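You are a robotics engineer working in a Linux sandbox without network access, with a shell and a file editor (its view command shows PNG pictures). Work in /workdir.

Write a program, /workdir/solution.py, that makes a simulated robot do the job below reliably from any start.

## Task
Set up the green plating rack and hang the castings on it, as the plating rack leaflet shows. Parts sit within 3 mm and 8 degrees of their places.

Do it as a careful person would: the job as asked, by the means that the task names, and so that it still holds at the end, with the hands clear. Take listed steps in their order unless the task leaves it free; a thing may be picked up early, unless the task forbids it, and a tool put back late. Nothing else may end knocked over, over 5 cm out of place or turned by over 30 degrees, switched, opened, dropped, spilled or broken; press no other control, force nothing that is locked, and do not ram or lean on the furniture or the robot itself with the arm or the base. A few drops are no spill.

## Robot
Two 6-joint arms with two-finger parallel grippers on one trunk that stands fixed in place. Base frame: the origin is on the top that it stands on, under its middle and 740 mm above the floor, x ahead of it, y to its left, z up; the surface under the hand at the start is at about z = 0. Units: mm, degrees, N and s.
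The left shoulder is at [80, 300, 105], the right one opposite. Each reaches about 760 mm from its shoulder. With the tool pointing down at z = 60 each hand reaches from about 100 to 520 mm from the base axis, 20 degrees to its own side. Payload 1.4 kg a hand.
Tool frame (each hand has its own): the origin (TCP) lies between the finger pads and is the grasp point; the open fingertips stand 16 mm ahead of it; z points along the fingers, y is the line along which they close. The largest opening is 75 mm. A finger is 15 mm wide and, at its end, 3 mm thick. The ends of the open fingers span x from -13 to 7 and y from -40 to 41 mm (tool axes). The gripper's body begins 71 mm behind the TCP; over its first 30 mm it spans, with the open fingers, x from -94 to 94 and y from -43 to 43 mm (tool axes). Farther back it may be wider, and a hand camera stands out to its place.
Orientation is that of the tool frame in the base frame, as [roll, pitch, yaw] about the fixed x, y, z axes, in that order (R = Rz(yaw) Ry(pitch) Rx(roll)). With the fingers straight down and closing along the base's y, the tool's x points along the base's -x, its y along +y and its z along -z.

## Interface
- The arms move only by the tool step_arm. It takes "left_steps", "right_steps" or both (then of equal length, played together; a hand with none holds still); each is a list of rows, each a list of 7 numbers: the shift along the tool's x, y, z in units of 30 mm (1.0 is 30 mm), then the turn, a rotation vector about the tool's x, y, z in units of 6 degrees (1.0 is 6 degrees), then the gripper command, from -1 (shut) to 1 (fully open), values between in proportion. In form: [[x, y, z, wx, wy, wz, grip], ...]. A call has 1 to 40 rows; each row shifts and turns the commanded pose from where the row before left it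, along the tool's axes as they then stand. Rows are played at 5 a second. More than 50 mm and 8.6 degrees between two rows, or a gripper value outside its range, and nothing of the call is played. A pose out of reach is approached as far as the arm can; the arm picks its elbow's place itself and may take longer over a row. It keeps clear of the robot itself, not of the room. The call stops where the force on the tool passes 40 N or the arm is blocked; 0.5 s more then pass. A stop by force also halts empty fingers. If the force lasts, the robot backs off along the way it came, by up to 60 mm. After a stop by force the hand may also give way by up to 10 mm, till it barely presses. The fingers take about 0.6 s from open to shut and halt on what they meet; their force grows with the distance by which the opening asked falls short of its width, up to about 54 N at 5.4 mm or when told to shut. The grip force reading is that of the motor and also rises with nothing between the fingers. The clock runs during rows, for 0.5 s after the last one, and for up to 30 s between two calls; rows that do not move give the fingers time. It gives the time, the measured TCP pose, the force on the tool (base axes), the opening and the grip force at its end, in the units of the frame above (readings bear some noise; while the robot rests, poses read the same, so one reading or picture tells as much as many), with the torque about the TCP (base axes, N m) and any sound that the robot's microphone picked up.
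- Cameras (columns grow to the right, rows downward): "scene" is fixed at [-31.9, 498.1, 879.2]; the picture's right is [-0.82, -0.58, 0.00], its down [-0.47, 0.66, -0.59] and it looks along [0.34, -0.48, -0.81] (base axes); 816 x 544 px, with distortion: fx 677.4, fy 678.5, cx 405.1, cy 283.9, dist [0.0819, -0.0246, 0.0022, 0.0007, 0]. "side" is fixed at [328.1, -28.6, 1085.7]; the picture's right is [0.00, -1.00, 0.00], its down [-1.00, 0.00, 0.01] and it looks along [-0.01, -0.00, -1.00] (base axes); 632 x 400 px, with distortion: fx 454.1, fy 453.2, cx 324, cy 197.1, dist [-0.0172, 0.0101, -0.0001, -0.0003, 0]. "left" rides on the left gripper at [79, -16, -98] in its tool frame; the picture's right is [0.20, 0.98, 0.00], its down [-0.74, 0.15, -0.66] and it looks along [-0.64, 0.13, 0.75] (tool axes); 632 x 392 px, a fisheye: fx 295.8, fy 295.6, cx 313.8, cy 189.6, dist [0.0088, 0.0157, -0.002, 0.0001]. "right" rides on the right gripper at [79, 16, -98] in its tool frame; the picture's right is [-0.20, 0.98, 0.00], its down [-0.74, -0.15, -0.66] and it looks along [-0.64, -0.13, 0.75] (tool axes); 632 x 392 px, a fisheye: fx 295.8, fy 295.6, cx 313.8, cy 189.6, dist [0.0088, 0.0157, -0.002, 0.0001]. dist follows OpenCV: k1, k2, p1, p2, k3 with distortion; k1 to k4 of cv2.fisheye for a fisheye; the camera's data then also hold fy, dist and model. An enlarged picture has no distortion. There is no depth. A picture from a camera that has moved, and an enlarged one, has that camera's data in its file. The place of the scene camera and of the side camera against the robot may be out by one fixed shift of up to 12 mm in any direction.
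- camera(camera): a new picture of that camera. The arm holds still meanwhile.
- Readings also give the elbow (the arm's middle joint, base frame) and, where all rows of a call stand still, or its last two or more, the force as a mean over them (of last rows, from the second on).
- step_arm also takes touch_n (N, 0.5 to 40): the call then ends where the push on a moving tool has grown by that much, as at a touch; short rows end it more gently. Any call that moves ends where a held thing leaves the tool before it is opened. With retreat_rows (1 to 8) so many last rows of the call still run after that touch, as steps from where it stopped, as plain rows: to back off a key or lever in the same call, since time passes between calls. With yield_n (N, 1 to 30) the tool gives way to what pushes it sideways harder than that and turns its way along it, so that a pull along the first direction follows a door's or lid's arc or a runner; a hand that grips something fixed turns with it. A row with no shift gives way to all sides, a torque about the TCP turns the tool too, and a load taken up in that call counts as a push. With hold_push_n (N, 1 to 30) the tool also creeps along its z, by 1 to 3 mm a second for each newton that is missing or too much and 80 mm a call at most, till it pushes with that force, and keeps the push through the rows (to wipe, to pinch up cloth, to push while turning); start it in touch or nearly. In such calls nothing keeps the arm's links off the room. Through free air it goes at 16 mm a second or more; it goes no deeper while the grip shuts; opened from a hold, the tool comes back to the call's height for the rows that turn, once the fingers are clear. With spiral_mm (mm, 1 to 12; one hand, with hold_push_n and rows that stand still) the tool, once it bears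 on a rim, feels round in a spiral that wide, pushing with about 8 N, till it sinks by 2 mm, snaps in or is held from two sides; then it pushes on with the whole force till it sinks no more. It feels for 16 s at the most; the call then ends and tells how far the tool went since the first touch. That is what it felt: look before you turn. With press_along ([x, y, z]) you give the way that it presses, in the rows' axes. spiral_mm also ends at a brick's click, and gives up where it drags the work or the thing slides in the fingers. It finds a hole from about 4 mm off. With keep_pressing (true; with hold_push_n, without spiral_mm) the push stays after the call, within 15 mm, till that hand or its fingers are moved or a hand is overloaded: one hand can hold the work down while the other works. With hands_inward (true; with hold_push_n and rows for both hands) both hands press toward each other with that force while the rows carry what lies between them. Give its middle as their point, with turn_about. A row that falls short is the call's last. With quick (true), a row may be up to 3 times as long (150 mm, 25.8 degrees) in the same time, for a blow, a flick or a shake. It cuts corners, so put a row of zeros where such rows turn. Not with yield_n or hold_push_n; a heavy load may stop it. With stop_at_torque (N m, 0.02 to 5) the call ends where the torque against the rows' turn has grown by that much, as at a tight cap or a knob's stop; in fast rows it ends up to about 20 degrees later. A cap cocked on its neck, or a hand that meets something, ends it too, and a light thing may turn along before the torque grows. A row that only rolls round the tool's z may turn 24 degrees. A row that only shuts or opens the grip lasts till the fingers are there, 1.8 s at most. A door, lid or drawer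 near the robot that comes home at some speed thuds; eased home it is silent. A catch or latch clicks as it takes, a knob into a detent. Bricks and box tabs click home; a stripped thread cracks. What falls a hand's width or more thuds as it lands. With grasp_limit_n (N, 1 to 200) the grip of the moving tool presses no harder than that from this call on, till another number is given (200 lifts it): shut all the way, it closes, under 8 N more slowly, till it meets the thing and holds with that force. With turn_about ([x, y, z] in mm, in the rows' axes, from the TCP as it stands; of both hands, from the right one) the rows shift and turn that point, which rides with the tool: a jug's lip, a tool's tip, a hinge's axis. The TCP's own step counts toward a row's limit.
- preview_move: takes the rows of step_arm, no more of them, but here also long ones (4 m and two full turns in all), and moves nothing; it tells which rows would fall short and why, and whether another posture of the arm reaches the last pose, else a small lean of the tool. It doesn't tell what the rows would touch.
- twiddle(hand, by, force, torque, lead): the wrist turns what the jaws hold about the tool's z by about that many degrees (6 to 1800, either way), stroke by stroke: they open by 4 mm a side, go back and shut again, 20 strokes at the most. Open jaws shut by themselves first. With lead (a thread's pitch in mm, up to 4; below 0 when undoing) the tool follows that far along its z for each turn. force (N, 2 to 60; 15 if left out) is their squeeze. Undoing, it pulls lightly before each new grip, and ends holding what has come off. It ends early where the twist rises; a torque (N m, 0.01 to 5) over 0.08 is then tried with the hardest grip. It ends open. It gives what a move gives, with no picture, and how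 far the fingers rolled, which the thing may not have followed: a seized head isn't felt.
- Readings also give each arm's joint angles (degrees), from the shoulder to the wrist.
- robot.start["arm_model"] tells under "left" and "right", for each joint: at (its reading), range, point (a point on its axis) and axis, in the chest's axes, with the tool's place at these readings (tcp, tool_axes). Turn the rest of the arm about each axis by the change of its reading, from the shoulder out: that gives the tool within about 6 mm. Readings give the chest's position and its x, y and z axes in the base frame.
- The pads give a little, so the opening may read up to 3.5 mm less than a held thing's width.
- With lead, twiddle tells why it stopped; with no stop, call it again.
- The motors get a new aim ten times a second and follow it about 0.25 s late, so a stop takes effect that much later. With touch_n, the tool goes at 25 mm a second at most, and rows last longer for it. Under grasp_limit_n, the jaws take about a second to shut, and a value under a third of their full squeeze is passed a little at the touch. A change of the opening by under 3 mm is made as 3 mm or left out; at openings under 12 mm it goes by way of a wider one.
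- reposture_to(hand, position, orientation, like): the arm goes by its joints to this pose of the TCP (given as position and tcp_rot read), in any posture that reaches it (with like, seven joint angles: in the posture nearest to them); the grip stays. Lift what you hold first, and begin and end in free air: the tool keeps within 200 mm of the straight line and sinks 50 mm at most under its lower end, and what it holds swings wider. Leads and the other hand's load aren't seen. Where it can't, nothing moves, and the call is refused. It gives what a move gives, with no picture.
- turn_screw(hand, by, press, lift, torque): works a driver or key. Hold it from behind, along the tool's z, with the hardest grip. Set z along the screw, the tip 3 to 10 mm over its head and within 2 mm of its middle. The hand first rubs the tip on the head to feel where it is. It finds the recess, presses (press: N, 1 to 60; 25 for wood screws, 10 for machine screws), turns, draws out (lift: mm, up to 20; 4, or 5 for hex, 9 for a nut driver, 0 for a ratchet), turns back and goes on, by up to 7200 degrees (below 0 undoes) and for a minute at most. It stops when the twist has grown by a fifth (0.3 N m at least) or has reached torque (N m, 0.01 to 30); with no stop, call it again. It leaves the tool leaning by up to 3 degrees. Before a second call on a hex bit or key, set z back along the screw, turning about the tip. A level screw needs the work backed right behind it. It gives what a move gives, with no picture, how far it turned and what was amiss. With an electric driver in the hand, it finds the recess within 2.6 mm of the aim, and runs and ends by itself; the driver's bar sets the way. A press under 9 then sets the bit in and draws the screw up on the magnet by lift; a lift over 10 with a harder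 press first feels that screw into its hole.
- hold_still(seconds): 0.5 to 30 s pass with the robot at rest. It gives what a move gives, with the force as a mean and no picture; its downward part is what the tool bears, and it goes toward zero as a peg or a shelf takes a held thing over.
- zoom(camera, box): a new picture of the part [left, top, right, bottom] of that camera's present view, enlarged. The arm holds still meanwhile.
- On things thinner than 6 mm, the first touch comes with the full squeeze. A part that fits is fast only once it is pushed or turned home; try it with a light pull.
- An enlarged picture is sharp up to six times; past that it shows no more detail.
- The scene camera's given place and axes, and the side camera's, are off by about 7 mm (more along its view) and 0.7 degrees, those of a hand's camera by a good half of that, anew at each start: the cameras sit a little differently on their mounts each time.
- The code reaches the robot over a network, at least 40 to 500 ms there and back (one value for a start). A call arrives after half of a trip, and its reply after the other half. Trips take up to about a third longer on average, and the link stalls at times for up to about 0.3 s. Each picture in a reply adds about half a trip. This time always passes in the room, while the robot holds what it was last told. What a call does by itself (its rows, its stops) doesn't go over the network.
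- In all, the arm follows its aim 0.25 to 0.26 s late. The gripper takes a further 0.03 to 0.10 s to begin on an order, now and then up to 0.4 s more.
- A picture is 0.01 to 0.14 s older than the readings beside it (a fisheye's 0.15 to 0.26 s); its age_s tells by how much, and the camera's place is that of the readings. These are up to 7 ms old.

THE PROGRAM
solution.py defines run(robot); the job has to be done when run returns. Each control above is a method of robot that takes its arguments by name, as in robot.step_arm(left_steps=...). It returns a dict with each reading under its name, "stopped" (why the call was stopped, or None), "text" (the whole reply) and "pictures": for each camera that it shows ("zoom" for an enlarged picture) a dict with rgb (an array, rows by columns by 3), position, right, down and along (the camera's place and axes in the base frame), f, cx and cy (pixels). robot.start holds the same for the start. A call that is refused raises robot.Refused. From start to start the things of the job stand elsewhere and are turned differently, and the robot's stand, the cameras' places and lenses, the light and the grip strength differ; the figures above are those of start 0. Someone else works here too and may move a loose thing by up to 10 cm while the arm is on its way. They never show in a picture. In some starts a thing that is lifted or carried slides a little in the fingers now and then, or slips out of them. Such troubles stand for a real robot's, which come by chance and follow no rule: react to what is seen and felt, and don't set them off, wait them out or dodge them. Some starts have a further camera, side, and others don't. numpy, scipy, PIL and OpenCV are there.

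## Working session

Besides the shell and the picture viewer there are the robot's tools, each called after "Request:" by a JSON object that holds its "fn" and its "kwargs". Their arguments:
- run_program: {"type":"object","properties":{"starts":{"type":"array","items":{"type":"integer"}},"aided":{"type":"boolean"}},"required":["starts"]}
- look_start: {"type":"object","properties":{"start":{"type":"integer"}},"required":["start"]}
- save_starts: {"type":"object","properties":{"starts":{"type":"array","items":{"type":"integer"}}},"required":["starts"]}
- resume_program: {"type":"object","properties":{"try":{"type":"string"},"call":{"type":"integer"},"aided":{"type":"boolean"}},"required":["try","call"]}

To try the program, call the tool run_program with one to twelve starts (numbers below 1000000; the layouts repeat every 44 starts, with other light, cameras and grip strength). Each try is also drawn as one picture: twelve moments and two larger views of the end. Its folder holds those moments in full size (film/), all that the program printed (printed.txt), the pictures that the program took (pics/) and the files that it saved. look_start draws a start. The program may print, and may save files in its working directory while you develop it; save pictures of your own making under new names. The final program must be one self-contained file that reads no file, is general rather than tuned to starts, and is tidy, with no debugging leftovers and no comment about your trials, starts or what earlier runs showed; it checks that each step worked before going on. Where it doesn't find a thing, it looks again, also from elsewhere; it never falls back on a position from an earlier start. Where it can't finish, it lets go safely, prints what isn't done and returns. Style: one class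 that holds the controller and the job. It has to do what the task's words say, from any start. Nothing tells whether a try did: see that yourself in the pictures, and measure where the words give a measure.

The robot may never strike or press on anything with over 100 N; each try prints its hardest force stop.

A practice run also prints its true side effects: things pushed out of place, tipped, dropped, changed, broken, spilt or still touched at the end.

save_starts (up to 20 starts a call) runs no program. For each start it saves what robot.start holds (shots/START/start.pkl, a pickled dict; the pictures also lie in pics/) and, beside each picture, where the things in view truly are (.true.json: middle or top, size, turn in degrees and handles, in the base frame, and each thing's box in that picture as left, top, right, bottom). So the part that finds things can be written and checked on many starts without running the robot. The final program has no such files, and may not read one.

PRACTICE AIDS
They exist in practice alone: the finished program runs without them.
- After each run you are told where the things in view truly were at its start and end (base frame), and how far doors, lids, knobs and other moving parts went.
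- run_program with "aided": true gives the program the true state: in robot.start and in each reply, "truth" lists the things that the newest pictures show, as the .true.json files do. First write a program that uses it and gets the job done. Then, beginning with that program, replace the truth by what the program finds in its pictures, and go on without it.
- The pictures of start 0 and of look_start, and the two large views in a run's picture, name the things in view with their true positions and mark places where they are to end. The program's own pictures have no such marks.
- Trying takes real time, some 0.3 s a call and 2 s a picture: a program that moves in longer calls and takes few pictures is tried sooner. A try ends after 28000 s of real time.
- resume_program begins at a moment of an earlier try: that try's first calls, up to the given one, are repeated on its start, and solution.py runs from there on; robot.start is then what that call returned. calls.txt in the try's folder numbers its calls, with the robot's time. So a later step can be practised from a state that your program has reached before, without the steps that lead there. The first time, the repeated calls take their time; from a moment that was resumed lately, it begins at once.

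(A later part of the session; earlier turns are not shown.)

```bash
cd /workdir && (./w.sh 21.2 154 157; ./w.sh 21.2 213 220; ./w.sh 21.2 255 262; ./w.sh 21.3 172 180 ; ./w.sh 21.0 270 283) | grep -vE "fit#.* rack green|identify|find_tray|travel|PRINT|recover|plan|pick (left|right)" | sed 's/fit#//' | cut -c1-125; ./lg.sh 21.2 | grep "identify ring" | awk '$6>=.62' | head -8 | cut -c1-80
```

```text
[154] 115 at_rack bar .96 n71 [.07 -.05 -1.13 .15 -.62 -.01]
[154] 116 refit prongs .85 n109 [-.58 1.86 .58 .52 .1 .03]
[154] 117 refit bar 1.00 n151 [.28 -1.6 -.16 -.22 -1.3 .08]
[154] MISS bar [-.3 -.1 .4] [.5 2.2] yaw -0 TRUE [-.1 1 -.1 0 .]
[154] -> left [184 -223 12.] grasp [-7 0 8 0 135 .] via False 4.9
[157] 118 part ring .24 n144 [186.2 -230.4 21.9 150.]
[157] is [182.0, -226.0, 12.0, 60.0, 0]
[157] !! pick the ring is not where it was
[213] 181 at_rack ring .87 n166 [.26 .77 .92 .03 3.08 -.03]
[213] MISS ring [-.1 1.1 .9] [1.4 3.1] yaw 0 TRUE [2.4 1 .1 -1 10.]
[213] -> left [249 -47 12.] grasp [-7 0 8 0 135 .] via False 4.8
[216] 182 part ring .65 n140 [248.1 -50.3 15.2 104.1]
[216] is [244.0, -49.0, 12.0, -162.0, 0]
[218] 183 part ring .32 n144 [246.1 -50.5 14.2 104.]
[218] is [244.0, -49.0, 12.0, -162.0, 0]
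[219] settle 0 [.5 -.9 -.2 0 -.1 .] -> [.5 -.9 -.2 0 -.1 .] F [-.4, -.7, 1.6]
[220] grip 0 .0 
[220] !! pick the fingers missed the ring
[255] 222 at_rack ring .91 n163 [-.02 .9 -1.15 .21 -.36 2.01]
[255] MISS ring [.4 .9 1.] [1.4 2.2] yaw 2 TRUE [2.4 1 .1 2 10.]
[255] -> left [249 -47 12.] grasp [-7 0 9 0 141 .] via False 5.5
[258] 223 part ring .71 n136 [248 -50.1 16.1 104.3]
[258] is [244.0, -49.0, 12.0, -162.0, 0]
[260] 224 part ring .53 n146 [245.9 -50.1 15.1 104.1]
[260] is [244.0, -49.0, 12.0, -162.0, 0]
[261] settle 0 [-.9 -.6 .3 -.1 0 .1] -> [-.9 -.6 .3 -.1 0 .1] F [-.4, -1.0, 2.5]
[262] grip 0 .0 
[262] !! pick the fingers missed the ring
[172] settle 0 [-.4 -.3 -1.2 .1 0 .] -> [-.4 -.3 -1.2 .1 0 .] F [-1.4, .8, 1.1]
[175] 210 held medium hoop .80 n143 [.58 .1 .12 .52 -.43 1.36]
[175] 211 refit medium hoop .00 n4 [0 0 0 0 0 .]
[175] seen True [-16 3.5 -4.4] TRUE [-16 3.2 -4.6 -2 17.]
[177] settle 2 [-16 3.5 -10.4 1.8 3.2 -.3] -> [-16.1 6.2 -8.1 1.3 4 -1.2] F [-5.6, -4.0, .7]
[179] !! RACK MOVED [331.0, 107.0, 108.0] -91.0 0
[179] settle 1 [-4.2 7.3 -3.3 .8 1 .5] -> [.2 -.1 .3 -1.2 -.1 -.6] F [.5, -2.4, .7]
[179] held_miss [.2 .3 1.3 -1.2 -.3 -.6] F [.5, -2.4, .7] TRUE [0 .5 1.4 -1 14.]
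[180] grip 44.0 43.8 TRUE [-1 .5 -81.6 -2 14.]
[270] seat_part right large hoop
[273] 217 held large hoop .73 n176 [-.74 -.17 0 -.92 -4.58 2.87]
[274] settle 0 [-1.8 .3 .6 -.2 -.1 .4] -> [-1.8 .3 .6 -.2 -.1 .4] F [-1.8, -7.0, -2.6]
[277] 220 held large hoop .81 n162 [-2.29 .1 .71 -.63 -3.52 -.81]
[277] 221 refit large hoop .81 n67 [-1.64 .31 .43 -.05 .85 1.47]
[277] seen True [-7.3 2.1 7.] TRUE [-4.5 2.3 6.5 0 4.]
[279] settle 2 [-7.3 2.1 1 -.7 -2.5 .9] -> [-7.9 1.8 0 -.2 1 1.2] F [-2.9, -.3, .2]
[282] settle 2 [-8.4 .7 .2 -.3 1.3 1.1] -> [-8.5 .5 .9 .2 1.1 .9] F [-1.7, 4.5, .7]
[282] held_miss [-8.5 .5 1.9 .2 1.1 .9] F [-1.7, 4.5, .7] TRUE [-6.4 1.3 .5 0 8.]
[283] !! seat_part the large hoop does not go into its seat
[283] set_down right
[52] fit#38 identify ring v32scene .93 n101 [184.4 -223.2 11.8 149.6]
[53] fit#40 identify ring v33scene .96 n98 [249.3 -47.3 11.8 107.1]
[54] fit#42 identify ring v34scene .94 n99 [370 -308.4 11.7 .4]
[55] fit#44 identify ring v35scene .95 n85 [400 -319.6 11.8 -2.9]
[165] fit#128 identify ring v74scene .93 n101 [184.5 -223.2 11.8 149.6]
[166] fit#130 identify ring v75scene .96 n96 [249.3 -47.4 11.8 107.2]
[169] fit#136 identify ring v78scene .95 n99 [370 -308.4 11.7 .4]
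[170] fit#138 identify ring v79scene .96 n90 [400 -319.6 11.8 -2.9]
```

```bash
cd /workdir && wc -l src/*.py && cat src/p5.py
```

```text
  124 src/p0.py
  183 src/p1.py
  220 src/p2.py
  382 src/p3.py
  398 src/p4.py
  465 src/p5.py
 1772 total
    # ------------------------------------------------------------ planning

    def way_in(self, kind, tool, on_rack):
        """The tool's poses, from far to near, by which it comes to `tool`."""
        if on_rack:
            shifts = [(-42, 0, 14), (-21, 0, 7), (0, 0, 6)] if kind in RADIUS else [(0, 0, 34), (0, 0, 23)]
            shifts = np.array(shifts) @ self.rack.pose[:3, :3].T
        else:
            shifts = np.outer([45, 25, 9], unit(UP - tool[:3, 1] * tool[2, 1]))
        return [frame(*shift) @ tool for shift in shifts] + [tool]

    def best_reach(self, arm, kind, pose, grasp, on_rack, ignored=None):
        """The best tool pose for a grasp on a part at `pose`, with its cost; None if there is no room or reach."""
        others = self.robot_balls([])
        offsets = self.errors[arm.part][:6]
        tools = pose @ LIKENESSES[kind] @ grasp.pose
        q = angles_for(arm.side, tools) - offsets
        costs = 5 * abs(np.arcsin(np.clip(tools[:, 2, 1], -1, 1))) + norm(q[:, 4:] / [70, 120], axis=1)
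        costs[(leeway(q) < .5) | (tools[:, 2, 2] > .1)] = np.inf
        best = None
        for tool, cost in sorted(zip(tools, costs), key=lambda pair: pair[1]):
            poses = self.way_in(kind, tool, on_rack)[::-1] + [tool @ frame(z=-BACK_OFF)] * on_rack
            if best and cost >= best.cost:
                break
            path = angles_for(arm.side, np.array(poses))
            path += self.solve(arm, tool) - path[0]
            spare, room, doubtful = leeway(path).min(), 2.5, False
            if spare < 1:
                continue
            cramped = arm.body_room - min(self.body_gap(arm, angles) for angles in path[[0, -1]])
            cost += max(0, 9 - spare) / 3 + max(0, 65 - path[0, 2]) / 8 + max(0, cramped + 20) / 8
            if cramped > 25 or best and cost >= best.cost:
                continue
            for at, angles in zip(poses, path):
                balls = self.body_balls(arm, angles, at, grasp.width + SPARE_OPENING)
                room = self.gap(balls, others, [ignored], room)
                doubtful |= self.clutter_gap(balls, True) < 0
                if room < -1.5:
                    break
            else:
                cost += (2.5 - room) / 2 + 4 * doubtful + TIGHT * (room < 0 or spare < 3 or cramped > 0)
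                if not best or cost < best.cost:
                    best = Bag(tool=tool, cost=cost)
        return best

    def best_turn(self, seat, yaw):
        """The best arm and grasp for turning a hook that stands in its socket by `yaw` off its heading."""
        options = []
        for arm, grasp in itertools.product(self.arms, TURNING_GRASPS):
            reaches = list(itertools.takewhile(bool, (
                self.best_reach(arm, 'hook', self.rack.pose @ seat.pose @ frame(rz=angle), grasp, True, seat.thing)
                for angle in (yaw, yaw / 2, 0))))
            if len(reaches) == 3:
                options.append(Bag(arm=arm, grasp=grasp, cost=grasp.cost + max(reach.cost for reach in reaches)))
        return cheapest(options)

    def best_seating(self, arm, seat, grasp):
        """How a part held so goes into its seat.  A hook may go in askew if it can be turned afterwards."""
        for yaw in sorted(range(-120, 121, 10), key=abs) if seat.kind == 'hook' else [0]:
            reach = self.best_reach(arm, seat.kind, self.rack.pose @ seat.pose @ frame(rz=yaw), grasp, True, arm.held)
            if reach and (yaw == 0 or self.best_turn(seat, yaw)):
                reach.cost += abs(yaw) / 30 + 2 * (yaw != 0)
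                return reach
        return None

    def free_places(self, thing):
        """Poses on the bare table at which a part could be set down, nearest first."""
        balls, others = SHAPES[thing.kind].balls, self.robot_balls(self.arms)
        rests = resting(thing.kind)
        now = 1 if thing.kind == 'hook' else int(np.argmax([rest[2, :3] @ thing.pose[2, :3] for rest in rests]))
        spots = np.mgrid[170:440:45., -400:410:45.].reshape(2, -1).T
        for spot in sorted(spots, key=lambda spot: norm(spot - thing.pose[:2, 3])):
            for number, yaw in itertools.product({0, now}, range(0, 360, 30)):
                pose = frame(*spot, rz=yaw) @ rests[number]
                around = np.c_[apply(pose, balls[:, :3])[:, :2], np.full((len(balls), 2), 27)]
                if self.top_under(pose[:3, 3]) == 0 and self.gap(around, others, [thing], 0.) >= 0:
                    yield pose

    def tries_with(self, arm, grasp, pose):
        return sum(name == arm.name and tried is grasp and norm(at - pose[:3, 3]) < 15 for name, tried, at in self.tries)

    def plan(self, seat):
        """Which part to take for a seat, with which arm and grasp, and where to set it down first if need be."""
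        kind = seat.kind
        pairs = list(itertools.product(self.arms, GRASPS[kind]))
        finals = [(arm, grasp, reach.cost) for arm, grasp in pairs if (reach := self.best_seating(arm, seat, grasp))]

        def picks(thing, pose, choices):
            return [Bag(arm=arm, grasp=grasp, thing=thing, via=None,
                        cost=cost + grasp.cost + reach.cost + pose[0, 3] / 100 + 4 * self.tries_with(arm, grasp, pose))
                    for arm, grasp, cost in choices if (reach := self.best_reach(arm, kind, pose, grasp, False, thing))]

        options = [pick for thing in self.loose(kind) for pick in picks(thing, thing.pose, finals)]
        if not finals or any(pick.cost < TIGHT for pick in options):
            return cheapest(options)
        for thing in self.loose(kind):
            enough = len(options) + 12
            firsts = sorted(picks(thing, thing.pose, [(*pair, 0) for pair in pairs]), key=lambda pick: pick.cost)
            for pose in self.free_places(thing) if firsts else ():
                first, down = next(((pick, reach) for pick in firsts if (
                    reach := self.best_reach(pick.arm, kind, pose, pick.grasp, False, thing))), (None, None))
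                second = first and cheapest(picks(thing, pose, finals))
                if second:
                    options.append(Bag(**{**vars(first), 'via': pose, 'cost': (first.cost + down.cost) / 2 + second.cost}))
                if len(options) > enough:
                    break
        return cheapest(options)

    # ------------------------------------------------------------ taking and placing

    def sight_part(self, arm, thing, near, doubt):
        """Measures a part anew, around the point `near`, with a hand's camera."""
        shape = SHAPES[thing.kind]
        points = apply(thing.pose, shape.balls[:, :3])
        view = self.look_at(arm.name, points[norm(points - near, axis=1) < 75], 5 + 3 * doubt)
        hidden = self.masked_for(view, thing)
        sigmas = [doubt, doubt, .8, .4, .4, doubt / 2] if thing.kind == 'bar' else [doubt, doubt, min(doubt, 2), 1.5, 1.5, 2 * doubt]
        found = best_fit(view, shape, [thing.pose], sigmas, hidden)
        if found.score < GOOD_SCORE[shape.colour]:
            return False
        if thing.kind == 'bar':
            found = self.refit(view, SHAPES['prongs'], thing, found, view)
        thing.pose = found.pose
        thing.on_rack = inv(self.rack.pose) @ found.pose
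        return True

    @staticmethod
    def holds_well(arm):
        return -3.5 < arm.opening - arm.width < 2

    def sight_held(self, arm, view=None):
        """Measures how the part lies between the fingers; gives the fit, if there is one."""
        shape, tool = SHAPES[arm.held.kind], self.tool_pose(arm)
        if not self.holds_well(arm):
            raise Setback(f'the {arm.name} hand has lost the {arm.held.kind}')
        points = apply(arm.hold, shape.balls[:, :3])
        view = view or self.look_at(arm.name, apply(tool, points[points[:, 0] > -45]), 10)
        self.carry_along()
        hidden = self.masked_for(view, arm.held)
        askew = 3 if arm.held.kind in RADIUS else .5
        fits = []
        for tip in (0, 14, -14, 30, -30):
            guess = frame(z=12, ry=tip) @ frame(z=-12) @ arm.hold
            cov = spread([2, .5, 2, askew, 4, askew], inv(guess) @ frame(z=12))
            fits.append(fit(view, shape, tool @ guess, cov, hidden))
            if fits[-1].score > GOOD_SCORE[shape.colour] + .15:
                break
        found = max(fits, key=lambda found: found.score + .1 * (found is fits[0]))
        if found.score < GOOD_SCORE[shape.colour]:
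            return None
        arm.hold = inv(tool) @ found.pose
        self.carry_along()
        return found

    def watch(self, arm, thing, tool):
        """Stands the idle arm where its camera will see from the side a part that `arm` brings to the rack."""
        idle, goal, shape = self.other(arm), self.solve(arm, tool), SHAPES[thing.kind]
        if arm.held:
            thing.pose = tool @ arm.hold
        middle = thing.pose[:3, 3]
        busy_ray = unit(middle - (tool @ arm.mount)[:3, 3])
        others = self.room_for(arm, tool)

        def promise(q):
            camera = self.tool_pose(idle, q) @ idle.mount
            seen = apply(inv(camera), middle)
            framed = seen[2] > 0 and (abs(seen[:2] / seen[2] - [0, -.2]) < [.6, .25]).all()
            return framed * norm(np.cross(busy_ray, unit(middle - camera[:3, 3])))

        def merit(q):
            posed = self.tool_pose(idle, q)
            balls = self.body_balls(idle, q, posed, idle.opening)
            if balls[:, 2].min() < 95 or self.gap(balls, others, [thing], 20., True) < 20:
                return -1.
            view = Bag(name=idle.name, rgb=np.zeros((200, 200)), f=500., centre=np.zeros(2), pose=posed @ idle.mount)
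            view.centre = 100 - project(view, middle)
            view.hidden = self.robot_mask(view, [(idle, q, posed), (arm, goal, tool)])
            shown, whole = (len(outline(view, shape, thing.pose, hidden)[0])
                            for hidden in (self.masked_for(view, thing), 0 * view.hidden))
            return promise(q) * shown / max(1, whole)

        best, best_merit = idle.q, merit(idle.q) if promise(idle.q) else 0.
        if best_merit < .18:
            around = np.random.default_rng(0).uniform([-35, -3, -25, -35, -35, -100], [35, 45, 25, 3, 35, 100], (3000, 6))
            postures = (q for q in PARKED + [self.idle_swing(idle) + 12 * idle.side, 0, 0, 0, 0, 0] + around
                        if promise(q) > .5)
            merits = ((q, value) for q in postures if (value := merit(q)) >= 0)
            best = max([(best, best_merit + .05), *itertools.islice(merits, 20)], key=lambda pair: pair[1])[0]
        self.carry_along()
        if best is not idle.q:
            self.travel(idle, best)

    def sight_at_rack(self, arm, thing):
        """Measures a part against the rack: across its line of sight with this hand, and along it with the other."""
        shape = SHAPES[thing.kind]
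        self.carry_along()
        try:
            side_view = self.sight_rack(self.other(arm), thing.pose[:3, 3])
            side_pose = inv(self.rack.pose) @ side_view.pose
        except Setback:
            side_view = None
        view = self.sight_rack(arm)
        if arm.held:
            found = self.sight_held(arm, view)
        else:
            found = fit(view, shape, thing.pose, spread([1.5] * 3 + SEAT_PLAY[thing.kind]), self.masked_for(view, thing))
        if not found or found.score < GOOD_SCORE[shape.colour]:
            return False
        if thing.kind == 'bar':
            found = self.refit(view, SHAPES['prongs'], thing, found, view)
        if side_view:
            side_view.pose = self.rack.pose @ side_pose
            side_view.hidden = self.robot_mask(side_view)
            found = self.refit(side_view, shape, thing, found, view)
        thing.on_rack = inv(self.rack.pose) @ found.pose
        if arm.held:
            arm.hold = inv(self.tool_pose(arm)) @ found.pose
        self.carry_along()
        return True

    def refit(self, view, shape, thing, found, first_view):
        """Improves a fit, chiefly along the line of sight of the view that it came from."""
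        camera = apply(inv(found.pose), first_view.pose[:3, 3])
        spot = np.array([0, 60 * np.sign(camera[1]) * (thing.kind == 'bar'), 0])
        ray = unit(spot - camera)
        cov = found.cov + spread([.35] * 3 + [.4 * play for play in SEAT_PLAY[thing.kind]], frame(*spot))
        cov[:3, :3] += 3 ** 2 * np.outer(ray, ray)
        better = fit(view, shape, found.pose, cov, self.masked_for(view, thing), (7, 5, 4, 3, 3))
        return better if better.score > GOOD_SCORE[shape.colour] else found

    def pick(self, arm, thing, grasp):
        """Closes a hand on a part, looking at it twice on the way."""
        on_rack = thing.seat is not None
        reach = self.best_reach(arm, thing.kind, thing.pose, grasp, on_rack, thing)
        if not reach:
            raise Setback(f'no room to take the {thing.kind}')
        self.make_way(arm, reach.tool)
        grip = inv(thing.pose) @ reach.tool
        self.travel(arm, self.solve(arm, self.way_in(thing.kind, reach.tool, on_rack)[0]), grasp.width + SPARE_OPENING)
        arm.way_out = [self.tool_pose(arm)]
        for doubt, part in ((4, slice(1, -1)), (1, slice(-1, None))):
            if not self.sight_part(arm, thing, reach.tool[:3, 3], doubt) and doubt > 1:
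                self.forget(thing)
                raise Setback(f'the {thing.kind} is not where it was')
            self.glide(arm, self.way_in(thing.kind, thing.pose @ grip, on_rack)[part], 7.)
        target = thing.pose @ grip
        self.settle(arm, target, target @ frame(z=12), [1.2, 1.8, 1.2, 2.5, 3, 2.5])
        hold = inv(self.tool_pose(arm)) @ thing.pose
        self.set_grip(arm, 0)
        arm.held, arm.width, arm.hold = thing, grasp.width, frame(*(hold - inv(grip))[:3] @ grip[:, 3] * [1, 0, 1]) @ inv(grip)
        if not self.holds_well(arm):
            raise Setback(f'the fingers missed the {thing.kind}')

    def lift(self, arm):
        tool = self.tool_pose(arm)
        heights = [height for height in (20, 45) if leeway(self.solve(arm, frame(z=height) @ tool)) > 0]
        self.glide(arm, [frame(z=max(heights, default=10)) @ tool], 10., free=False)
        arm.way_out = []
        if arm.held.kind not in RADIUS or not self.holds_well(arm):
            self.sight_held(arm)

    def let_go(self, arm):
        self.carry_along()
        thing, arm.held = arm.held, None
        thing.on_rack = inv(self.rack.pose) @ thing.pose
        self.set_grip(arm, arm.width + SPARE_OPENING)
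        arm.way_out = [self.tool_pose(arm) @ frame(z=-BACK_OFF)]
        self.back_out(arm)

    def back_out(self, arm):
        poses, arm.way_out = [pose for pose in arm.way_out if leeway(self.solve(arm, pose)) > 0], []
        if poses:
            self.glide(arm, poses, 10., free=False)

    def held_grasp(self, arm):
        return Bag(pose=inv(arm.hold), width=arm.width)

    def set_down(self, arm, places):
        """Sets the held part down on the table, at the handiest of the first few places that are within reach."""
        reaches = (self.best_reach(arm, arm.held.kind, pose, self.held_grasp(arm), False, arm.held) for pose in places)
        reach = cheapest(itertools.islice(filter(None, reaches), 15))
        if not reach:
            raise Setback(f'no room to set the {arm.held.kind} down')
        target = reach.tool
        self.travel(arm, self.solve(arm, frame(z=35) @ target))
        arm.way_out = [self.tool_pose(arm)]
        self.glide(arm, [frame(z=7) @ target])
        self.glide(arm, [target], 4., free=False)
        self.settle(arm, target, frame(*(target @ arm.hold)[:3, 3]), [5, 5, 1, 1.5, 1.5, 5], False)
        self.let_go(arm)

    def bring(self, arm, place, tolerance=None, about=np.eye(4), look=False, pace=6., free=True):
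        """Brings the held part to a pose in the rack's frame, optionally with a fresh look before the last nudges."""
        self.glide(arm, [self.rack.pose @ place @ inv(arm.hold)], pace, free)
        if look:
            self.sight_at_rack(arm, arm.held)
        if tolerance:
            point = self.rack.pose @ frame(*(place @ about)[:3, 3])
            self.settle(arm, self.rack.pose @ place @ inv(arm.hold), point, tolerance, free)

    def held_miss(self, arm, place):
        return twist(inv(self.rack.pose @ place) @ self.tool_pose(arm) @ arm.hold)

    def lay_bar(self, arm, place):
        """Dips the bar's near end into its pocket, slides it to the pocket's end wall, and lowers the far end."""
        end = np.sign(inv(arm.hold)[1, 3])
        corner = frame(0, end * 115.5, -9)

        def tilted(along, up, tilt):
            return place @ corner @ frame(0, end * along, up, rx=-end * tilt) @ inv(corner)

        self.bring(arm, tilted(-5.5, 22, 3), [.8, 2, 2.5, .8, 2, .4], look=True)
        self.bring(arm, tilted(-5, 9, 3), [.8, 3, 2.5, .8, 2, .4], frame(y=-end * 60), free=False)
        self.bring(arm, tilted(2, 8, 3), pace=3., free=False)
        self.bring(arm, tilted(1.5, 0, 0), pace=3., look=True, free=False)
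        miss = self.held_miss(arm, place)
        return miss[2] + 2 * abs(miss[3]) < 9

    def hang_casting(self, arm, place):
        """Threads the casting over the prong's lip and lowers it on to the prong."""
        self.bring(arm, frame(-21, 0, 7) @ place, [4, 2, 2, 4, 3, 3])
        self.bring(arm, frame(0, 0, 6) @ place, [1.5, 1.5, 2.5, 4, 2.5, 2], look=True)
        self.bring(arm, frame(0, 0, 1) @ place, [.6, 1.2, 1.3, 4, 2.5, 2], pace=3., free=False)
        miss = self.held_miss(arm, place)
        return abs(miss[0]) < 2 and norm(miss[1:3]) < 5

    def plant_hook(self, arm, place):
        """Lowers the hook's stem into the socket."""
        tip = frame(z=-24)
        self.bring(arm, frame(z=23) @ place, [.6, .6, 2, 1, 1, 3], tip, look=True)
        self.bring(arm, frame(z=12) @ place, [1, 1, 3, 1, 1, 3], tip, pace=3., free=False)
        self.bring(arm, frame(z=-1) @ place, pace=3., look=True, free=False)
        miss = self.held_miss(arm, place)
        return miss[2] < 6 and norm(miss[:2]) < 3 and norm(miss[3:5]) < 8

    def seat_part(self, arm, seat):
        """Carries the held part to its seat, puts it in and lets go."""
        thing = arm.held
        put = {'bar': self.lay_bar, 'hook': self.plant_hook}.get(seat.kind, self.hang_casting)
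        for _ in range(5):
            reach = self.best_seating(arm, seat, self.held_grasp(arm))
            if not reach:
                break
            place = inv(self.rack.pose) @ reach.tool @ arm.hold
            self.watch(arm, thing, self.way_in(seat.kind, reach.tool, True)[-2])
            self.travel(arm, self.solve(arm, self.way_in(seat.kind, reach.tool, True)[0]))
            self.sight_held(arm, self.sight_rack(arm))
            target = self.rack.pose @ place @ inv(arm.hold)
            if abs(twist(inv(reach.tool) @ target)).max() > 7:
                continue
            arm.way_out = self.way_in(seat.kind, target, True)[-2::-1]
            if put(arm, place):
                thing.seat, seat.thing, thing.on_rack = seat, thing, place
                self.let_go(arm)
                return
            self.back_out(arm)
        raise Setback(f'the {seat.kind} does not go into its seat')

    def seat_miss(self, seat):
        """How far, in mm and in degrees, a seat's part was last seen from its place."""
        off = inv(seat.pose) @ seat.thing.on_rack
        angle = np.degrees(np.arccos(min(1, abs(off[0, 0])))) if seat.kind in RADIUS else norm(twist(off)[3:])
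        return norm(off[:3, 3]), angle

    def inspect(self, arm, seat):
        """Checks with a hand's camera that a part is in its seat."""
        if not self.sight_at_rack(arm, seat.thing):
            self.forget(seat.thing)
            raise Setback(f'the {seat.kind} has not stayed in its seat')

    def turn_hook(self, seat):
        """Takes a hook that stands in its socket by the collar, and turns its curl to the back."""
        yaw = heading(seat.thing.on_rack)
        turn = self.best_turn(seat, yaw)
        if not turn:
            raise Setback('no room to turn the hook')
        arm = turn.arm
        self.pick(arm, seat.thing, turn.grasp)
        tool = self.tool_pose(arm)
        axis = frame(*(tool @ arm.hold)[:3, 3])
        yaw = heading(inv(self.rack.pose) @ tool @ arm.hold)
        self.glide(arm, [axis @ frame(rz=-angle) @ inv(axis) @ tool for angle in np.linspace(0, yaw, 8)[1:]], 10., free=False)
        self.bring(arm, frame(z=-.5) @ seat.pose, [2, 2, 1.5, 3, 3, 1.2], free=False)
        self.let_go(arm)
        self.inspect(arm, seat)

    # ------------------------------------------------------------ the job

    def is_done(self, seat):
        return bool(seat.thing) and (np.array(self.seat_miss(seat)) < [2.4, 6]).all()

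    def take_out(self, seat):
        """Takes a part that does not sit well off the rack again."""
        thing = seat.thing
        choice = cheapest([Bag(arm=arm, grasp=grasp, cost=grasp.cost + reach.cost)
                           for arm, grasp in itertools.product(self.arms, GRASPS[seat.kind])
                           if (reach := self.best_reach(arm, seat.kind, thing.pose, grasp, True, thing))])
        if not choice:
            raise Setback(f'no room to put the {seat.kind} right')
        self.pick(choice.arm, thing, choice.grasp)
        thing.seat = seat.thing = None
        choice.arm.way_out = self.way_in(seat.kind, self.tool_pose(choice.arm), True)[-2::-1]
        self.back_out(choice.arm)
        self.sight_held(choice.arm)

    def fetch(self, seat):
        """Takes up a part for a seat, or moves one to where it can be taken up the right way."""
        plan = not self.in_doubt and self.plan(seat)
        if not plan:
            self.survey()
            plan = self.plan(seat)
        if not plan:
            raise Setback(f'no {seat.kind} can be taken')
        self.tries.append((plan.arm.name, plan.grasp, plan.thing.pose[:3, 3]))
        self.pick(plan.arm, plan.thing, plan.grasp)
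        self.lift(plan.arm)
        if plan.via is not None:
            self.set_down(plan.arm, [plan.via])

    def work_on(self, seat):
        if seat.thing and seat.kind == 'hook':
            self.turn_hook(seat)
        elif seat.thing:
            self.take_out(seat)
        elif not any(arm.held for arm in self.arms):
            self.fetch(seat)
        for arm in self.arms:
            if arm.held:
                self.seat_part(arm, seat)
                self.inspect(arm, seat)

    def recover(self):
        """Brings both hands clear and empty after a setback."""
        for arm, _ in itertools.product(self.arms, range(4)):
            try:
                if arm.held and not self.holds_well(arm):
                    self.forget(arm.held)
                    arm.held = None
                    self.set_grip(arm, arm.width + SPARE_OPENING)
                self.back_out(arm)
                if arm.held:
                    self.set_down(arm, self.free_places(arm.held))
            except Setback as setback:
                print(setback)

    def fill(self, seat):
        for _ in range(ATTEMPTS):
            if self.is_done(seat) or seat.base and not seat.base.thing:
                return
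            try:
                self.work_on(seat)
            except Setback as setback:
                print(setback)
                self.recover()

    def run(self):
        self.get_ready()
        for seat in self.seats:
            self.fill(seat)
        for arm in self.arms:
            self.park(arm)


def run(robot):
    PlatingRackJob(robot).run()
```

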